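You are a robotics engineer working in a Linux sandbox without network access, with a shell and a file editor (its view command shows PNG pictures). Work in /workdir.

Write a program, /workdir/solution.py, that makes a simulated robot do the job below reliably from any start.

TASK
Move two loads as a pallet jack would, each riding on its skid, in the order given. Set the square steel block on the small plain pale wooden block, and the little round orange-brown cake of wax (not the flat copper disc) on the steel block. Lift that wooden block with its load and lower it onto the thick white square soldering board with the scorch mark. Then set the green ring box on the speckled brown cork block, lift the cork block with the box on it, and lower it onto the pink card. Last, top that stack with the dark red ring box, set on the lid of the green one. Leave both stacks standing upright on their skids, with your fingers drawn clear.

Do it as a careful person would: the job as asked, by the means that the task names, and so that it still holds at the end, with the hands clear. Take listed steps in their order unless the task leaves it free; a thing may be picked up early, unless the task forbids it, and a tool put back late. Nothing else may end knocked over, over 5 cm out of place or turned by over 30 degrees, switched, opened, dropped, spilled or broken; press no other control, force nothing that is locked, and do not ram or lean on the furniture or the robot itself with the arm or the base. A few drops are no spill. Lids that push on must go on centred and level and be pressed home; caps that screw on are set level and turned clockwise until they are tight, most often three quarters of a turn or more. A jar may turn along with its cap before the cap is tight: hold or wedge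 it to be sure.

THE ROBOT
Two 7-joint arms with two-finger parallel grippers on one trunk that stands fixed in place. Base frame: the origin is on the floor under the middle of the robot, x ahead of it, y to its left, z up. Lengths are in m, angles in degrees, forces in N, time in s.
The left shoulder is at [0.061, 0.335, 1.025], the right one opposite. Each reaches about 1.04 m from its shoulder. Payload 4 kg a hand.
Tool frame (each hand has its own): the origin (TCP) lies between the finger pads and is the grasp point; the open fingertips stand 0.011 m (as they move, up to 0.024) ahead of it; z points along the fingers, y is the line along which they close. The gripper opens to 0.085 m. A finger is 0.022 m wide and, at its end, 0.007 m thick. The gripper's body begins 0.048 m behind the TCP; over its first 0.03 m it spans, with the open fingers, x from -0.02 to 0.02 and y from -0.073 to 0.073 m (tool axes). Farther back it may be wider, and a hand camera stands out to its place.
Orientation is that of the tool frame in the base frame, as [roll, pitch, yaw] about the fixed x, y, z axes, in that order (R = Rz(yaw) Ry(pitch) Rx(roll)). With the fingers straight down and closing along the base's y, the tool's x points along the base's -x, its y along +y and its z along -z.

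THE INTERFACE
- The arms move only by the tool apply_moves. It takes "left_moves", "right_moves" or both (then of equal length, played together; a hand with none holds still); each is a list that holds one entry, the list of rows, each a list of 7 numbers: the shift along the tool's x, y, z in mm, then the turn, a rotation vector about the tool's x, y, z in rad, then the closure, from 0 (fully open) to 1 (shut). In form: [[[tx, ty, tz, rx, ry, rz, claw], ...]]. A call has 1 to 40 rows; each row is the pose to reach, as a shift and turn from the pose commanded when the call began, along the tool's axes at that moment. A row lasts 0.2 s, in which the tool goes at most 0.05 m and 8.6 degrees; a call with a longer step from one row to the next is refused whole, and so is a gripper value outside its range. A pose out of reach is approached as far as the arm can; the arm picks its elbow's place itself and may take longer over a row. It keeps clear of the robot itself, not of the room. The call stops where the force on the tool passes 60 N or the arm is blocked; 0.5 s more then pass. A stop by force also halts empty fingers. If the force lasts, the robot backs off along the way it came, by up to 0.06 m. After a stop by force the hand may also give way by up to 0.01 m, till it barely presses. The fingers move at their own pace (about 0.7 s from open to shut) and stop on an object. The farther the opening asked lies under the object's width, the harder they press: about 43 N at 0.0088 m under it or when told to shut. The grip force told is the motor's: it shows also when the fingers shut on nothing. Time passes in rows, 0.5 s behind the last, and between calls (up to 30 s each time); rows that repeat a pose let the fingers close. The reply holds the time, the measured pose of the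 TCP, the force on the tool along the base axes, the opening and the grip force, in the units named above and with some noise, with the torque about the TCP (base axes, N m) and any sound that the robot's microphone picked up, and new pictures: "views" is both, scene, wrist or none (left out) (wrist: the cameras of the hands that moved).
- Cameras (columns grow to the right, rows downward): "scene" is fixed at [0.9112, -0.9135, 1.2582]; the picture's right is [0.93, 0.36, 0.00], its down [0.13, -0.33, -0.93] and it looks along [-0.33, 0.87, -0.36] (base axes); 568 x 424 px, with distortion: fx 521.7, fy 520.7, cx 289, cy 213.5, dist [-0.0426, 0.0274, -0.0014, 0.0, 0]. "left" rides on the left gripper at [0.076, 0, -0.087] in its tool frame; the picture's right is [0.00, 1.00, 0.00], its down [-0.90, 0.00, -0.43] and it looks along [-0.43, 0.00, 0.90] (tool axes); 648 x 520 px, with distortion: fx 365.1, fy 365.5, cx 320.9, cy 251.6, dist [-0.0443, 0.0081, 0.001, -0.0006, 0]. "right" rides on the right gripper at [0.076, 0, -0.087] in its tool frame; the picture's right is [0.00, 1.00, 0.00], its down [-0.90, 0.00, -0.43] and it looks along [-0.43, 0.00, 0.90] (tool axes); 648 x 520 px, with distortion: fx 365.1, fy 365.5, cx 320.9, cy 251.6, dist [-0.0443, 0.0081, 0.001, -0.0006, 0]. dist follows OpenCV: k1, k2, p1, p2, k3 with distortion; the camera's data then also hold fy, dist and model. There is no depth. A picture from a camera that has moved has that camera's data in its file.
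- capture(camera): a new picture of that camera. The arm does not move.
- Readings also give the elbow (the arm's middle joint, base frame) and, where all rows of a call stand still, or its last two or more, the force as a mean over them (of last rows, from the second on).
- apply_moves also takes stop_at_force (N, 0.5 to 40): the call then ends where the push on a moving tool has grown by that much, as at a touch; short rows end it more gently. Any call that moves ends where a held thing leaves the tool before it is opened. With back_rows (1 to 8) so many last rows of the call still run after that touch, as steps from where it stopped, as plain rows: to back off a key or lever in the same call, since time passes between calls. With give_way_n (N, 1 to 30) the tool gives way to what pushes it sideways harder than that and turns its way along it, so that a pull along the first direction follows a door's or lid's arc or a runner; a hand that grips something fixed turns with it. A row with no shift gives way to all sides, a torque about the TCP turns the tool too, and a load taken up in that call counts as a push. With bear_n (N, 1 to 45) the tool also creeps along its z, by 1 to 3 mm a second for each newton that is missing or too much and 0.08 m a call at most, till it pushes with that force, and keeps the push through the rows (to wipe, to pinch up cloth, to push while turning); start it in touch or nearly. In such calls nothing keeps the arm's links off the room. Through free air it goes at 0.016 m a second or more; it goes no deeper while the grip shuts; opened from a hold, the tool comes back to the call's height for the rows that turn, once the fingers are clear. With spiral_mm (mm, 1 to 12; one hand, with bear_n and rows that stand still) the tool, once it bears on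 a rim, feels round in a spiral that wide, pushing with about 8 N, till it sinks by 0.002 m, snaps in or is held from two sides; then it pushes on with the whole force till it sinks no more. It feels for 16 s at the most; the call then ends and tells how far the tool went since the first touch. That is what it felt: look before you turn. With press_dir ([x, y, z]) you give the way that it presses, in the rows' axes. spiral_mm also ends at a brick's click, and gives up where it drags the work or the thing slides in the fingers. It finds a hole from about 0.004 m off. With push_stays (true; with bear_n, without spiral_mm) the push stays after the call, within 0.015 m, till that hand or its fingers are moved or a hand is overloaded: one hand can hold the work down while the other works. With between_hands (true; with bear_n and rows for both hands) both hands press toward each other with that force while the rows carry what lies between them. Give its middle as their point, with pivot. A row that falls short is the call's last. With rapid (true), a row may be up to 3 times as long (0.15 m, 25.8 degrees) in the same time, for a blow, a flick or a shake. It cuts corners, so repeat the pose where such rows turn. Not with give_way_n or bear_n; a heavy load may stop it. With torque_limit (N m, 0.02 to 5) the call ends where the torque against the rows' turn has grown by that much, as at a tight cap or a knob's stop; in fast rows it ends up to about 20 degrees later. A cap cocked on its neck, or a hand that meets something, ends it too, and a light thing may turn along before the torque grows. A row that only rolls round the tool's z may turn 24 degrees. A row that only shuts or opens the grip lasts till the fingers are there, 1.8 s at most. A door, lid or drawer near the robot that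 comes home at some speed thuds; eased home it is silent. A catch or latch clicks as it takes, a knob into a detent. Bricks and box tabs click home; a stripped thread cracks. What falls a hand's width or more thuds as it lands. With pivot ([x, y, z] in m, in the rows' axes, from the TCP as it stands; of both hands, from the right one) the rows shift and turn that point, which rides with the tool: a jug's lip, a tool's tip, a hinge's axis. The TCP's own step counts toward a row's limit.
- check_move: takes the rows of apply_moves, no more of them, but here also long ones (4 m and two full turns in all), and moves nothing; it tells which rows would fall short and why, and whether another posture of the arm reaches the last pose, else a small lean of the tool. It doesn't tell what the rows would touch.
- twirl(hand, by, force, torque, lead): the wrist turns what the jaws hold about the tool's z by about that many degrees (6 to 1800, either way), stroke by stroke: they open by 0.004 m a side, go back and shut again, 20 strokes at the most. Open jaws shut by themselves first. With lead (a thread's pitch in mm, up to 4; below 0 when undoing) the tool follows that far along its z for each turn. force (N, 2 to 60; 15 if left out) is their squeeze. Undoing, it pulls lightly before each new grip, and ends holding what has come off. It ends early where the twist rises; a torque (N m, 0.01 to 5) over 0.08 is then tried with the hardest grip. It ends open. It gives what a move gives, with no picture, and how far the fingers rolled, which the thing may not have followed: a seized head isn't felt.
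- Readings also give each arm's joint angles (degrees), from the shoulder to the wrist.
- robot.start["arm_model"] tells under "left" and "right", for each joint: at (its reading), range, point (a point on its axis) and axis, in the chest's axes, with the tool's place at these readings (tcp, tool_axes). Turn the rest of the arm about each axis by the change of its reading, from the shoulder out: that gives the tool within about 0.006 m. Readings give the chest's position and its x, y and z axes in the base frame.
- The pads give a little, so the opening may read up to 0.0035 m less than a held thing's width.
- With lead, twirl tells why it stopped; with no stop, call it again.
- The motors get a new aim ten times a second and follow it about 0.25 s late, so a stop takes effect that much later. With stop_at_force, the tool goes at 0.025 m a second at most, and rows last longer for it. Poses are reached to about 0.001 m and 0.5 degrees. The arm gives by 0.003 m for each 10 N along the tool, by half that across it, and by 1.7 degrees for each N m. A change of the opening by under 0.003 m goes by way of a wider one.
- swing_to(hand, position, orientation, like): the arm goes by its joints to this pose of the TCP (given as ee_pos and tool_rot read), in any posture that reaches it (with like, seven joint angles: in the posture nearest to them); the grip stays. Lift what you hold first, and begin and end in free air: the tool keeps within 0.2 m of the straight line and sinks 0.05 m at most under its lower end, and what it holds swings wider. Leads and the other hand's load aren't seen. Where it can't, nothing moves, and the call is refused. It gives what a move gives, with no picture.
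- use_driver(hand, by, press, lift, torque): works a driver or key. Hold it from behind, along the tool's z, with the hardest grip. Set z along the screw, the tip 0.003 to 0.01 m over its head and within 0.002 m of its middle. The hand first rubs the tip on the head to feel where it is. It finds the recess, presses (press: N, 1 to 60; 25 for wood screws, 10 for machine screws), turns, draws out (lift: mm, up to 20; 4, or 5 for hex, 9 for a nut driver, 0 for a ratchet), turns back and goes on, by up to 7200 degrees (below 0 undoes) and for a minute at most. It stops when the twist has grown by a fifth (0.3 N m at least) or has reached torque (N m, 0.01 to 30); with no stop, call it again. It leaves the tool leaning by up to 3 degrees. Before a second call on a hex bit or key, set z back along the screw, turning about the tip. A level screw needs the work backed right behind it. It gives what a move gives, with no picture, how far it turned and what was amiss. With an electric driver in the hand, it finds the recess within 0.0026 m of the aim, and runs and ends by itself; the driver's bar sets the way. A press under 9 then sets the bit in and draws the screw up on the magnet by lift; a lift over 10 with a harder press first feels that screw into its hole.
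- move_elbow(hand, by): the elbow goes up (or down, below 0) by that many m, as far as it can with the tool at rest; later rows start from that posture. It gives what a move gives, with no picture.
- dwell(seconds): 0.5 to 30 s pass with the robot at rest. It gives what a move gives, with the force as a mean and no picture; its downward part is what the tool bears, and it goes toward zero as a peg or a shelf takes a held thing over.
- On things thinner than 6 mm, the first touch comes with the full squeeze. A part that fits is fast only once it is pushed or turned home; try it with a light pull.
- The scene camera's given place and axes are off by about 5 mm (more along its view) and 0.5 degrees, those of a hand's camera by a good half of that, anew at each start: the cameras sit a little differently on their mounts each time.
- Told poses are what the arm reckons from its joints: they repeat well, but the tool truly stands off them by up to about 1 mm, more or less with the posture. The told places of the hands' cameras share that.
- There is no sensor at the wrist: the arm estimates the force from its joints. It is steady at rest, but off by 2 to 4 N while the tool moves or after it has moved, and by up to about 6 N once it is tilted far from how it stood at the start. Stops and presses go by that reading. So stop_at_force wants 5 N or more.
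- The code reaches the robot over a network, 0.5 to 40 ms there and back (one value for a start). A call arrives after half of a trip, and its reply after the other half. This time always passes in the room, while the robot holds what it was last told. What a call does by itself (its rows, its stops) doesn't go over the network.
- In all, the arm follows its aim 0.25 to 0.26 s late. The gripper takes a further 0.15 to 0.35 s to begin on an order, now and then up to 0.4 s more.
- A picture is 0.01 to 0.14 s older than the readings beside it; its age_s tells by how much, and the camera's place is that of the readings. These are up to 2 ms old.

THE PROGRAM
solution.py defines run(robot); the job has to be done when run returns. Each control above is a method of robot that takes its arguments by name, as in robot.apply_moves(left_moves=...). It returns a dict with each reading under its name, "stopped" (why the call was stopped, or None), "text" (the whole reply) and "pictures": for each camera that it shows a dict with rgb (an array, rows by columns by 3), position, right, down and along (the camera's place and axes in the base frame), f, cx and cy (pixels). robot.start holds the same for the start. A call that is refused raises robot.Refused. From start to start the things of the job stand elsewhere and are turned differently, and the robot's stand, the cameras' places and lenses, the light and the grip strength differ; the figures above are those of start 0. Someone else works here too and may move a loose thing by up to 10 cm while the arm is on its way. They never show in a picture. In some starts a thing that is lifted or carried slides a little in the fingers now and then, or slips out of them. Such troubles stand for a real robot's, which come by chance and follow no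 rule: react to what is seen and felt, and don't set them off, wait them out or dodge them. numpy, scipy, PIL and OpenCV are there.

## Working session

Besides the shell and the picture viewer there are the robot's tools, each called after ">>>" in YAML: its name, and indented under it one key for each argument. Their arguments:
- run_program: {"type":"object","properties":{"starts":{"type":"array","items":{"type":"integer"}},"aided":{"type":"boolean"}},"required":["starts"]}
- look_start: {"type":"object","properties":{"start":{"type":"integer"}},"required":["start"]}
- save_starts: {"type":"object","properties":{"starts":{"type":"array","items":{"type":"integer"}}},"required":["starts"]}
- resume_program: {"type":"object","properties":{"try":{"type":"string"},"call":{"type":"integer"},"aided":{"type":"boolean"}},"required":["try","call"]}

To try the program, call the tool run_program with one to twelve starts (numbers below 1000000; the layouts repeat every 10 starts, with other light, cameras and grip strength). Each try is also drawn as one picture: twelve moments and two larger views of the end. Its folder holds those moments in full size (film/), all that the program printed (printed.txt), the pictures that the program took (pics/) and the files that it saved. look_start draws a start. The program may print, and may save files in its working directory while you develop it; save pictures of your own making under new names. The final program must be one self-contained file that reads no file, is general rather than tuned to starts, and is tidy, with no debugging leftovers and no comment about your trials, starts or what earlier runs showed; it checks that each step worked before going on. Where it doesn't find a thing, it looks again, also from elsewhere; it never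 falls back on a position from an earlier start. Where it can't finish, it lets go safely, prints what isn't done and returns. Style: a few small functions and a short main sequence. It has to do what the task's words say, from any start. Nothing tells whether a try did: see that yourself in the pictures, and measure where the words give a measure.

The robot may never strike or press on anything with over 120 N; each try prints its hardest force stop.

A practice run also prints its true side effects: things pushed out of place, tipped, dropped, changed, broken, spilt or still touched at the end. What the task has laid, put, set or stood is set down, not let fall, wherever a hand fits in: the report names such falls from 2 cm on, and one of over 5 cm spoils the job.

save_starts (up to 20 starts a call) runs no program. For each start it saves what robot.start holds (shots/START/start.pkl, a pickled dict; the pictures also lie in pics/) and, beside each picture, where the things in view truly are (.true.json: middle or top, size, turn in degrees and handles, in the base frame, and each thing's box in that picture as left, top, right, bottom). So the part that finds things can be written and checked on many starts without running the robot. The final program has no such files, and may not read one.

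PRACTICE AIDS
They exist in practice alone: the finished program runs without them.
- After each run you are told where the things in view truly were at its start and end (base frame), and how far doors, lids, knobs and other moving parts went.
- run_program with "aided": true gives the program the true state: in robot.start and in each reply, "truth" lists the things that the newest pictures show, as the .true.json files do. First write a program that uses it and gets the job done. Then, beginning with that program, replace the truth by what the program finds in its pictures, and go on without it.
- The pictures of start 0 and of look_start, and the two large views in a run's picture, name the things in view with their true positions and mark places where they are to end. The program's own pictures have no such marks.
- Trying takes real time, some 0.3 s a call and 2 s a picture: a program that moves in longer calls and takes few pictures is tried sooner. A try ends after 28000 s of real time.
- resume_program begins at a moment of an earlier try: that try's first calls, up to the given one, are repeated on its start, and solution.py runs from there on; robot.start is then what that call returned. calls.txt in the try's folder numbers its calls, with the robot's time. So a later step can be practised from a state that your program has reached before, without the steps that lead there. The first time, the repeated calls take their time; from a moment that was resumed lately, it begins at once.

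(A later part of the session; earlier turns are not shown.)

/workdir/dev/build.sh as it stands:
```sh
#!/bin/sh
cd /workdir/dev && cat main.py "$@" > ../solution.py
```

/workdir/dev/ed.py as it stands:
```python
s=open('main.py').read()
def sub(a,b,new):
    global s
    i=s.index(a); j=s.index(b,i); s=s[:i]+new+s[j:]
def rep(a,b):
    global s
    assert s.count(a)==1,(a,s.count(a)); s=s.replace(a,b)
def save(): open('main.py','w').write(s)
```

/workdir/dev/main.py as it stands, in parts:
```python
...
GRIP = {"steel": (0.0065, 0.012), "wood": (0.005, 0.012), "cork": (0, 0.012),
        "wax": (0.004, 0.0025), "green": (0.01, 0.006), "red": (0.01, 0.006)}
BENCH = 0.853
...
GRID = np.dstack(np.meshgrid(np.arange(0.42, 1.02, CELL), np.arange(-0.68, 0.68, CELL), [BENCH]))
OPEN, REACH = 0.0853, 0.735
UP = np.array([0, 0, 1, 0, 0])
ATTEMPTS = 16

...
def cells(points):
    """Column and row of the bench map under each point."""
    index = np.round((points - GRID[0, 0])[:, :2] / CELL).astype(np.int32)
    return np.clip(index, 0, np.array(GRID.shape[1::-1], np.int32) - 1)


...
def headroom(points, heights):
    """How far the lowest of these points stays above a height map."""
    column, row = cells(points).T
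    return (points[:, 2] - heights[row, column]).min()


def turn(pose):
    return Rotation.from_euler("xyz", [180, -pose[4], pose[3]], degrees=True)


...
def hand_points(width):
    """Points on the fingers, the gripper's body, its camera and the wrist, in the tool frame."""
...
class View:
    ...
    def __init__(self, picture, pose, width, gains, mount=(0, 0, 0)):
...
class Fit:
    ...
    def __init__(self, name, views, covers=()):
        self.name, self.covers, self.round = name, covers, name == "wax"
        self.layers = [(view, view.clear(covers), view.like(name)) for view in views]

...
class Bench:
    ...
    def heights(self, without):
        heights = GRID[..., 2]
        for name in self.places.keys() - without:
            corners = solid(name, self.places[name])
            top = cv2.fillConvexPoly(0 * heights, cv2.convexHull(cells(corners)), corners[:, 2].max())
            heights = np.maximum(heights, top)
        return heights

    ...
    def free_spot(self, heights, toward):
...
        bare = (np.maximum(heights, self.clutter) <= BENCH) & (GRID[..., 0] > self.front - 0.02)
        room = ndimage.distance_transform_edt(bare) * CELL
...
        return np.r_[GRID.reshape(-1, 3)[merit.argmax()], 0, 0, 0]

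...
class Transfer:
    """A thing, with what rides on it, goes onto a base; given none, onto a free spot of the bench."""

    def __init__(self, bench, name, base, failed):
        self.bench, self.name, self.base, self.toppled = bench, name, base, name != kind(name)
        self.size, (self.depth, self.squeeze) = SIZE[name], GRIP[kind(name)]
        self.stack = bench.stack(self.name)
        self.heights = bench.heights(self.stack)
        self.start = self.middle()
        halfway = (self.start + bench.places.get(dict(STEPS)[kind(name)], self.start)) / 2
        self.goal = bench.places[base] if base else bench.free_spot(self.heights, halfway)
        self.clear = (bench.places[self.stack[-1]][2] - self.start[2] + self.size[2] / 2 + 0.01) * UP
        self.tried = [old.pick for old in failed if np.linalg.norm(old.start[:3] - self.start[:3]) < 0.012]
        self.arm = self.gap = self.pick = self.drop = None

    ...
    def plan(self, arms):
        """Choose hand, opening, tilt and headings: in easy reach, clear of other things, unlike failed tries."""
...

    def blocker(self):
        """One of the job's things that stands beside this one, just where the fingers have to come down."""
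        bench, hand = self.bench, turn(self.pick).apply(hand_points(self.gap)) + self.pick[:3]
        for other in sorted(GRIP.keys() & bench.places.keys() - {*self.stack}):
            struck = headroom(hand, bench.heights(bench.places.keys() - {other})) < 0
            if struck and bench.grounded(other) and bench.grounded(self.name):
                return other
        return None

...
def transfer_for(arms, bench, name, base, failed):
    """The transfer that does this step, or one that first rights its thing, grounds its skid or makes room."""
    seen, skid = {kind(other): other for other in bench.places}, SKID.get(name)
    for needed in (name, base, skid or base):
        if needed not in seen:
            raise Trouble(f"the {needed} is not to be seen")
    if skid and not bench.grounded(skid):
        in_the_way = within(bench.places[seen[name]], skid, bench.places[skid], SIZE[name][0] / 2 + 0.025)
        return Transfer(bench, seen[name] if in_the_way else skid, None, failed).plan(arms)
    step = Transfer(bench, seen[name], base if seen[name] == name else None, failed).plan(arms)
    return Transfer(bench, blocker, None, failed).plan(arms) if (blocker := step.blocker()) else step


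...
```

```bash
cd /workdir/dev && sed -n 305,555p main.py
```

```text
        """Kernels for the two edge channels and for the wrong-colour channel of the top face."""
        rim, normal = (placed(v, [0, 0, 0, yaw, 0, 0])[:, :2] for v in outline(self.name, 24))
        half = int(np.abs(rim).max() / CELL) + 2
        kernels = np.zeros((3, 2 * half + 1, 2 * half + 1), np.float32)
        column, row = np.round(rim / CELL + half).astype(int).T
        angle = 2 * np.arctan2(normal[:, 1], normal[:, 0])
        np.add.at(kernels, (slice(2), row, column), -np.array([np.cos(angle), np.sin(angle)]) / len(rim))
        cv2.fillConvexPoly(kernels[2], np.round(0.85 * rim / CELL + half).astype(np.int32), 1)
        kernels[2] *= -0.6 / kernels[2].sum()
        return kernels

    def search(self, rise):
        """The likeliest places on the whole bench, with the underside this far above it."""
        grid = GRID + [0, 0, rise + SIZE[self.name][2]]
        maps = np.zeros((*grid.shape[:2], 4), np.float32)
        for view, clear, like in self.layers:
            blur = 255 * CELL / (view.eye[2] - grid[0, 0, 2])
            soft = cv2.GaussianBlur(view.edges, None, blur) * (1 + blur / 2)
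            edges = [view.along(grid, np.array(tangent), soft) for tangent in ([1, 0, 0], [1, 1, 0])]
            layers = [*edges, 1 - view.sample(like, grid), np.ones(grid.shape[:2])]
            maps += np.dstack(layers) * view.sample(clear, grid)[..., None]
        maps /= maps[..., 3:] + 0.3
        yaws = np.arange(0, 1 if self.round else symmetry(self.name), 5)
        scores = [sum(cv2.filter2D(maps[..., k], -1, kernel, borderType=cv2.BORDER_CONSTANT)
                      for k, kernel in enumerate(self.template(yaw))) for yaw in yaws]
        best, yaw = np.max(scores, 0), yaws[np.argmax(scores, 0)]
        peaks = sorted(zip(*np.nonzero(best >= cv2.dilate(best, np.ones((9, 9))))), key=lambda p: -best[p])
        return [self.slide(np.r_[grid[p], yaw[p], 0, 0]) for p in peaks[:3]]

    def find(self, last=None, seat=None):
        """The best match's worth and place: where the thing last was, else anywhere, also under its load's seat."""
        rise = 0 if seat is None else seat[2] - SIZE[self.name][2] - BENCH

        def worth(place):
            """A hidden thing is inferred from its load only if that stands raised or where the thing was."""
            stayed = near(place, last)
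            bears = seat is not None and abs(local(seat, place)[2]) < 0.006 and within(seat, self.name, place)
            bonus = 0.1 * stayed + 0.35 * (bears and (stayed or seat[2] > BENCH + 0.007))
            return self.quality(place, sides=1 if stayed else 3) + bonus

        tries = [] if last is None else [self.slide(last), last]
        if not tries or self.quality(tries[0], sides=2) < GOOD:
            tries += self.search(0)
            if rise > 0.007:
                tries += [self.slide(seat), *self.search(rise)]
            if unsure := max(map(worth, tries)) < SURE:
                tries += [place for level in np.arange(0.007, 0.075, 0.007) for place in self.search(level)]
            if unsure or last is not None:
                tries.append(self.tumble(max(tries, key=worth)))
        return max(map(worth, tries)), max(tries, key=worth)

    def seam(self, place):
        """Above zero if a box's seam shows on the side of its middle where the lid should be."""
        order = [2, 1, 0] if self.name.startswith("lying") else [0, 1, 2]
        rim, normal = outline(kind(self.name))
        bands = np.linspace(rim - [0, 0, 0.01], rim + [0, 0, 0.01], 21)[..., order]
        total, seen = 0, 0.01
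        for view, clear, _ in self.layers:
            at = Fit(self.name, [view], self.covers).slide(place, 0.002)
            points, ray = placed(bands - [0, 0, SIZE[self.name][2] / 2], at), local(view.eye, at)
            facing = np.clip(normal[:, order] @ ray / np.linalg.norm(ray) - 0.2, 0, 1)
            weight = facing * view.sample(clear, points).min(0)
            shade = (view.sample(view.shade, points) * weight).reshape(len(bands), 4, -1).sum(2)
            crease = np.abs(shade[4:-4] - (shade[8:] + shade[:-8]) / 2)
            total, seen = total + (crease[-4:].max(0) - crease[:4].max(0)).sum(), seen + weight.sum()
        return total / seen


def how_it_fell(name, worth, place, views, covers):
    """Name, worth and place of a thing that has shifted, and so may no longer be upright."""
    lying = Fit("lying " + name, views, covers)
    if name in BOXES:
        other, at = lying.find()
    else:
        tries = [lying.slide(np.r_[place[:2], place[2] + 0.003, yaw, 0, 0]) for yaw in range(0, 180, 15)]
        at = lying.tumble(max(tries, key=lying.quality))
        other = lying.quality(at)
    if other > worth + 0.05:
        return lying.name, other, at + [0, 0, 0, 180 * (name in BOXES and lying.seam(at) < 0), 0, 0]
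    if name in BOXES and Fit(name, views, covers).seam(place) < -0.018:
        return "upturned " + name, worth, place
    return name, worth, place


def clutter(views, solids, front):
    """Guessed heights of whatever else is on the bench: the wider a patch, the taller."""
    bare = shown = 0
    for view in views:
        clear = view.clear(solids) * (1 - view.like("glare"))
        bare, shown = bare + view.sample(clear * view.like("bench"), GRID), shown + view.sample(clear, GRID)
    odd = (bare + 0.2 < 0.55 * shown) & (GRID[..., 0] > front)
    patches = ndimage.label(ndimage.binary_opening(odd, iterations=2))[0]
    across = np.sqrt(np.bincount(patches.ravel())) * CELL
    return widen(BENCH + (patches > 0) * np.clip(1.3 * across, 0.027, 0.055)[patches], 0.005)


class Bench:
    """Where the things are, as last seen or carried."""

    def __init__(self):
        self.places, self.clutter = {}, None
        self.front = None  # whatever shows nearer than this may be floor

    def solids(self, above=0):
        return [solid(name, place) for name, place in self.places.items() if place[2] > above]

    def seat(self, name):
        """The place of the thing's underside, if it is known."""
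        if name not in self.places:
            return None
        return np.r_[placed([0, 0, -SIZE[name][2]], self.places[name])[0], self.places[name][3:]]

    def above(self, name, base):
        place, under = self.places[name], self.places[base]
        return local(place, under)[2] > 0.001 and within(place, base, under)

    def stack(self, name):
        """The thing and all that rides on it, from the bottom up."""
        return [name] + sorted((other for other in self.places if self.above(other, name)),
                               key=lambda other: self.places[other][2])

    def settled(self, name):
        """The place that the thing would have, flat on whatever is under its middle."""
        place = self.places[name]
        floors = [self.places[other] for other in self.places if self.above(name, other)]
        floor = min([np.r_[0, 0, BENCH, 0, 0, 0], *floors], key=lambda floor: local(place, floor)[2])
        return np.r_[place[:2], place[2] - local(place, floor)[2] + SIZE[name][2], place[3], floor[4:]]

    def rests_on(self, name, base):
        if name not in self.places or base not in self.places:
            return False
        under, slack = self.places[base], min(0.006, SIZE[name][1] / 8)
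        *offset, gap = local(self.seat(name), under)
        centred = base == "card" and np.linalg.norm(offset) < 0.012
        return abs(gap) < 0.006 and (centred or within(solid(name, self.places[name]), base, under, slack))

    def heights(self, without):
        heights = GRID[..., 2]
        for name in self.places.keys() - without:
            corners = solid(name, self.places[name])
            top = cv2.fillConvexPoly(0 * heights, cv2.convexHull(cells(corners)), corners[:, 2].max())
            heights = np.maximum(heights, top)
        return heights

    def grounded(self, name):
        """Whether the thing lies flat on the bench, clear of the board."""
        corners = solid(name, self.places[name])
        column, row = cells(corners).T
        return max(corners[:, 2].max() - SIZE[name][2], self.heights(GRIP)[row, column].max()) < BENCH + 0.008

    def free_spot(self, heights, toward):
        """A place on the bare bench with room round it, near the robot and part of the way toward this place."""
        bare = (np.maximum(heights, self.clutter) <= BENCH) & (GRID[..., 0] > self.front - 0.02)
        room = ndimage.distance_transform_edt(bare) * CELL
        merit = 10 * np.minimum(room, 0.075) - GRID[..., 0] - 2 * (GRID[..., 1] - 0.6 * toward[1]) ** 2
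        return np.r_[GRID.reshape(-1, 3)[merit.argmax()], 0, 0, 0]

    def locate(self, views):
        """Find all things from the top down, then settle them on their supports from the bottom up."""
        last, self.places = self.places, {}
        for name in THINGS:
            worth, place = Fit(name, views, self.solids()).find(last.get(name), self.seat(LOAD.get(name)))
            if last and "lying " + name in SIZE and not near(place, last.get(name)):
                name, worth, place = how_it_fell(name, worth, place, views, self.solids())
            if worth > GOOD:
                self.places[name] = place
        for name, place in reversed(self.places.items()):
            fit = self.fit(name, views)
            flat = fit.slide(self.settled(name))
            if abs(flat[2] - place[2]) < 0.006 or fit.quality(flat) > 0.75 * fit.quality(place):
                self.places[name] = flat
        self.front = self.front or min((place[0] for place in self.places.values()), default=0)
        self.clutter = clutter(views, self.solids(), self.front)

    def fit(self, name, views):
        return Fit(name, views, self.solids(self.places[name][2] + 0.003))

    def hidden(self, name, view):
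        return self.fit(name, [view]).sides(self.places[name][None])[1].max() <= 0.12

    def grade(self, name, view, update=False):
        """How well the thing shows where it is believed to be; a good match may correct the belief."""
        fit = self.fit(name, [view])
        place = fit.slide(self.places[name])
        quality = fit.quality(place, sides=1)
        if update and quality > GOOD:
            self.places[name] = place
        return quality

    def follow(self, names, before, after):
        """Move these things along with a hand that went from one pose to another."""
        swing = turn(after) * turn(before).inv()
        for name in names:
            place = self.places[name]
            self.places[name] = np.r_[after[:3] + swing.apply(place[:3] - before[:3]),
                                      (swing * attitude(place)).as_euler("zyx", degrees=True)]


# Moving

class Arm:
    def __init__(self, robot, side):
        self.robot, self.side, self.sign = robot, side, 1 if side == "left" else -1
        self.claw, self.gains, self.mount = 0.0, None, None
        roll = robot.start[side + "_joint angles"][6]
        self.read(robot.start, -90 * self.sign * np.sign(roll))

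    def read(self, reply, heading):
        """Take in a reply; the heading given tells which way round the wrist is wound."""
        angles = reply[self.side + "_tool_rot"]
        self.reply, self.axes = reply, Rotation.from_euler("xyz", angles, degrees=True)
        self.pose = np.r_[reply[self.side + "_ee_pos"], heading + wrap(angles[2] - heading), -angles[1]]
        self.width = reply[self.side + "_gripper_width"]
        self.holding = reply[self.side + "_grasp_force"] > 1.2

    def rows(self, poses):
        back = self.axes.inv()
        return {self.side + "_moves": [[[*1000 * back.apply(pose[:3] - self.pose[:3]),
                                         *(back * turn(pose)).as_rotvec(), self.claw] for pose in poses]]}

    def move(self, *poses, step=0.045, **options):
        """Go through these poses, easing in and out, at most a step a row; returns why it stopped, if it did."""
        way = np.vstack([self.pose, *poses])
        legs = np.diff(way, axis=0)
        rows = np.maximum(np.linalg.norm(legs[:, :3], axis=1) / step, np.linalg.norm(legs[:, 3:], axis=1) / 7)
        marks = np.r_[0, np.cumsum(rows)]
        calls = int(marks[-1] / 24) + 1
        n = int(marks[-1] / calls * np.pi / 2) + 2
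        ease = 0.5 - 0.5 * np.cos(np.pi * np.r_[1:n + 1, n] / n)
        for call in range(calls):
            path = np.column_stack([np.interp(marks[-1] * (call + ease) / calls, marks, axis) for axis in way.T])
            reply = self.robot.apply_moves(**self.rows(path), **options)
            self.read(reply, (self.pose[3] + path[-1, 3]) / 2)
            if reply["stopped"]:
                return reply["stopped"]
        return None

    def go(self, *poses, **options):
        """Like move, but anything short of arriving is trouble."""
        stopped = self.move(*poses, **options)
        if stopped or np.linalg.norm(self.pose[:3] - poses[-1][:3]) > 0.012:
            raise Trouble(f"the {self.side} hand did not arrive: {stopped or 'out of reach'}")

    def reaches(self, *poses):
        way = [self.pose, *poses]
        path = np.vstack([np.linspace(a, b, 4)[1:] for a, b in zip(way, way[1:])])
        return "short" not in self.robot.check_move(**self.rows(path))["text"]

    def aim_jaws(self, width):
        """Set the opening that the fingers take up during the next move."""
        self.claw = float(np.clip(1 - width / OPEN, 0, 1))
```

```bash
cd /workdir/dev && cp main.py main_v5.py && cat > e90.py <<'EOF'
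from ed import *
rep('''    def free_spot(self, heights, toward):
        """A place on the bare bench with room round it, near the robot and part of the way toward this place."""
        bare = (np.maximum(heights, self.clutter) <= BENCH) & (GRID[..., 0] > self.front - 0.02)
''','''    def free_spot(self, heights, toward, avoid):
        """A bare place with room round it, away from some points, near the robot and toward another place."""
        bare = (np.maximum(heights, self.clutter) <= BENCH) & (GRID[..., 0] > self.front - 0.02)
        column, row = cells(avoid).T
        bare[row, column] = False
''')
rep('''    def __init__(self, bench, name, base, failed):
''','''    def __init__(self, bench, name, base, failed, avoid=NOWHERE):
''')
rep('''bench.free_spot(self.heights, halfway)''','''bench.free_spot(self.heights, halfway, avoid)''')
rep('''UP = np.array([0, 0, 1, 0, 0])
''','''UP, NOWHERE = np.array([0, 0, 1, 0, 0]), np.empty((0, 3))
''')
rep('''    def blocker(self):
        """One of the job's things that stands beside this one, just where the fingers have to come down."""
        bench, hand = self.bench, turn(self.pick).apply(hand_points(self.gap)) + self.pick[:3]
        for other in sorted(GRIP.keys() & bench.places.keys() - {*self.stack}):
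            struck = headroom(hand, bench.heights(bench.places.keys() - {other})) < 0
''','''    def fingers(self):
        """Points on the low parts of the hand as it takes the thing."""
        hand = turn(self.pick).apply(hand_points(self.gap)) + self.pick[:3]
        return hand[hand[:, 2] < self.pick[2] + 0.07]

    def blocker(self):
        """One of the job's things that stands beside this one, just where the fingers have to come down."""
        bench = self.bench
        for other in sorted(GRIP.keys() & bench.places.keys() - {*self.stack}):
            struck = headroom(self.fingers(), bench.heights(bench.places.keys() - {other})) < 0
''')
rep('''    return Transfer(bench, blocker, None, failed).plan(arms) if (blocker := step.blocker()) else step
''','''    if blocker := step.blocker():
        return Transfer(bench, blocker, None, failed, step.fingers()).plan(arms)
    return step
''')
save()
EOF
python3 e90.py && diff main_v5.py main.py; ./build.sh hooks.py; awk 'length>120' main.py | head
```

```text
50c50
< UP = np.array([0, 0, 1, 0, 0])
---
> UP, NOWHERE = np.array([0, 0, 1, 0, 0]), np.empty((0, 3))
455,456c455,456
<     def free_spot(self, heights, toward):
<         """A place on the bare bench with room round it, near the robot and part of the way toward this place."""
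---
>     def free_spot(self, heights, toward, avoid):
>         """A bare place with room round it, away from some points, near the robot and toward another place."""
457a458,459
>         column, row = cells(avoid).T
>         bare[row, column] = False
626c628
<     def __init__(self, bench, name, base, failed):
---
>     def __init__(self, bench, name, base, failed, avoid=NOWHERE):
633c635
<         self.goal = bench.places[base] if base else bench.free_spot(self.heights, halfway)
---
>         self.goal = bench.places[base] if base else bench.free_spot(self.heights, halfway, avoid)
684a687,691
>     def fingers(self):
>         """Points on the low parts of the hand as it takes the thing."""
>         hand = turn(self.pick).apply(hand_points(self.gap)) + self.pick[:3]
>         return hand[hand[:, 2] < self.pick[2] + 0.07]
> 
687c694
<         bench, hand = self.bench, turn(self.pick).apply(hand_points(self.gap)) + self.pick[:3]
---
>         bench = self.bench
689c696
<             struck = headroom(hand, bench.heights(bench.places.keys() - {other})) < 0
---
>             struck = headroom(self.fingers(), bench.heights(bench.places.keys() - {other})) < 0
793c800,802
<     return Transfer(bench, blocker, None, failed).plan(arms) if (blocker := step.blocker()) else step
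---
>     if blocker := step.blocker():
>         return Transfer(bench, blocker, None, failed, step.fingers()).plan(arms)
>     return step
```

>>> resume_program:
  try: "026_start403"
  call: 128
  aided: true

```text
start 403: the program ran to its end; ended at 585 s after 193 calls; force stops 0; side effects: none; picture: runs/031_start403/film.png
truly, at the start (base frame, m): steel bench block middle [0.574, 0.343, 0.862], turned -47.0 degrees; wooden block middle [0.679, 0.151, 0.861], turned -83.0 degrees; beeswax cake middle [0.707, 0.368, 0.86], turned 177.0 degrees; steel bench block top [0.574, 0.343, 0.872], turned -55.0 degrees; soldering board top [0.801, -0.065, 0.868], turned -90.0 degrees; ring box middle [0.622, -0.185, 0.865], turned -111.0 degrees; sanding block middle [0.577, 0.021, 0.868], turned 77.0 degrees; index card middle [0.71, -0.29, 0.854], turned 0.0 degrees; ring box middle [0.615, -0.339, 0.865], turned -12.0 degrees; green ring box lid middle [0.622, -0.185, 0.885], turned to -0.0 degrees (shut 0.0, open 95.0); red ring box lid middle [0.615, -0.339, 0.885], turned to -0.0 degrees (shut 0.0, open 95.0); copper blank middle [0.62, -0.41, 0.854], turned -90.0 degrees; slate tile middle [0.792, -0.078, 0.855], turned -96.0 degrees; soldering board middle [0.801, -0.065, 0.862], turned -94.0 degrees; quench bowl middle [0.81, -0.44, 0.878], turned -90.0 degrees; small cup middle [0.786, 0.132, 0.866], turned -90.0 degrees
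truly, at the end (base frame, m): steel bench block middle [0.803, -0.061, 0.893], turned 176.0 degrees; wooden block middle [0.802, -0.064, 0.876], turned -4.0 degrees; beeswax cake middle [0.802, -0.06, 0.91], turned 153.0 degrees; steel bench block top [0.803, -0.061, 0.903], turned 168.0 degrees; soldering board top [0.801, -0.065, 0.868], turned -90.0 degrees; ring box middle [0.713, -0.289, 0.897], turned 0.0 degrees; sanding block middle [0.713, -0.289, 0.87], turned -180.0 degrees; index card middle [0.71, -0.29, 0.854], turned 0.0 degrees; ring box middle [0.713, -0.289, 0.933], turned 0.0 degrees; green ring box lid middle [0.713, -0.289, 0.917], turned to -0.0 degrees (shut 0.0, open 95.0); copper blank middle [0.62, -0.41, 0.854], turned -90.0 degrees; red ring box lid middle [0.713, -0.289, 0.953], turned to -0.0 degrees (shut 0.0, open 95.0); copper tongs middle [0.591, -0.645, 0.858], turned -90.0 degrees; tongs leg middle [0.61, -0.639, 0.858], turned to -0.0 degrees (shut 0.0, open 10.0); quench bowl middle [0.81, -0.44, 0.878], turned -90.0 degrees
truly, parts that move: green ring box lid turns from 0 (shut) to 95 (open) degrees: -0 at the start, -0 to 0.2 on the way, -0 at the end; red ring box lid turns from 0 (shut) to 95 (open) degrees: -0 at the start, -0 to -0 on the way, -0 at the end; tongs leg turns from 0 (shut) to 10 (open) degrees: -0 at the start, -0 to -0 on the way, -0 at the end; findings box catch turns from 0 (shut) to 80 (open) degrees: -0 at the start, -0 to -0 on the way, -0 at the end; igniter button slides from 0 (shut) to 5 (open) mm: -0 at the start, -0 to -0 on the way, -0 at the end; findings box lid turns from 0 (shut) to 100 (open) degrees: -0 at the start, -0 to -0 on the way, -0 at the end
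Looking again: the cork has been set aside first.
Both stacks stand in place.
```

>>> resume_program:
  try: "026_start405"
  call: 127
  aided: true

```text
start 405: the program ran to its end; ended at 576 s after 187 calls; force stops 0; side effects: none; picture: runs/032_start405/film.png
truly, at the start (base frame, m): steel bench block middle [0.799, 0.216, 0.862], turned 154.0 degrees; wooden block middle [0.631, 0.184, 0.861], turned 43.0 degrees; beeswax cake middle [0.71, 0.338, 0.86], turned 163.0 degrees; steel bench block top [0.799, 0.216, 0.872], turned 146.0 degrees; soldering board top [0.801, -0.065, 0.868], turned -90.0 degrees; ring box middle [0.613, -0.218, 0.865], turned -75.0 degrees; sanding block middle [0.591, -0.113, 0.868], turned 93.0 degrees; index card middle [0.767, -0.328, 0.854], turned -3.0 degrees; ring box middle [0.557, -0.499, 0.865], turned -76.0 degrees; green ring box lid middle [0.613, -0.218, 0.885], turned to -0.0 degrees (shut 0.0, open 95.0); red ring box lid middle [0.557, -0.499, 0.885], turned to -0.0 degrees (shut 0.0, open 95.0); copper blank middle [0.62, -0.41, 0.854], turned -90.0 degrees; copper tongs middle [0.591, -0.645, 0.858], turned -90.0 degrees; tongs leg middle [0.61, -0.639, 0.858], turned to -0.0 degrees (shut 0.0, open 10.0)
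truly, at the end (base frame, m): steel bench block middle [0.801, -0.062, 0.893], turned 86.0 degrees; wooden block middle [0.801, -0.064, 0.876], turned -4.0 degrees; beeswax cake middle [0.799, -0.062, 0.91], turned 137.0 degrees; steel bench block top [0.801, -0.062, 0.903], turned 78.0 degrees; soldering board top [0.801, -0.065, 0.868], turned -90.0 degrees; ring box middle [0.764, -0.325, 0.897], turned -4.0 degrees; sanding block middle [0.769, -0.327, 0.87], turned 177.0 degrees; index card middle [0.767, -0.328, 0.854], turned -3.0 degrees; ring box middle [0.764, -0.324, 0.933], turned -94.0 degrees; green ring box lid middle [0.764, -0.325, 0.917], turned to -0.0 degrees (shut 0.0, open 95.0); copper blank middle [0.62, -0.41, 0.854], turned -90.0 degrees; red ring box lid middle [0.764, -0.324, 0.953], turned to -0.0 degrees (shut 0.0, open 95.0); copper tongs middle [0.591, -0.645, 0.858], turned -90.0 degrees; tongs leg middle [0.61, -0.639, 0.858], turned to -0.0 degrees (shut 0.0, open 10.0); quench bowl middle [0.81, -0.44, 0.878], turned -90.0 degrees; bottle cap middle [0.75, -0.705, 0.979], turned -90.0 degrees
truly, parts that move: green ring box lid turns from 0 (shut) to 95 (open) degrees: -0 at the start, -0 to -0 on the way, -0 at the end; red ring box lid turns from 0 (shut) to 95 (open) degrees: -0 at the start, -0 to 0.2 on the way, -0 at the end; tongs leg turns from 0 (shut) to 10 (open) degrees: -0 at the start, -0 to -0 on the way, -0 at the end; findings box catch turns from 0 (shut) to 80 (open) degrees: -0 at the start, -0 to -0 on the way, -0 at the end; findings box lid turns from 0 (shut) to 100 (open) degrees: -0 at the start, -0 to -0 on the way, -0 at the end; gas slider slides from 0 (shut) to 8 (open) mm: 0 at the start, 0 to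 0 on the way, 0 at the end
Looking again: the cork has been set aside first.
Both stacks stand in place.
```

```bash
cd /workdir/dev && ./build.sh && cmp main.py ../solution.py && echo same && cp main.py main_v6.py && python3 -m pyflakes ../solution.py
```

```text
same
python3.13: No module named pyflakes
```

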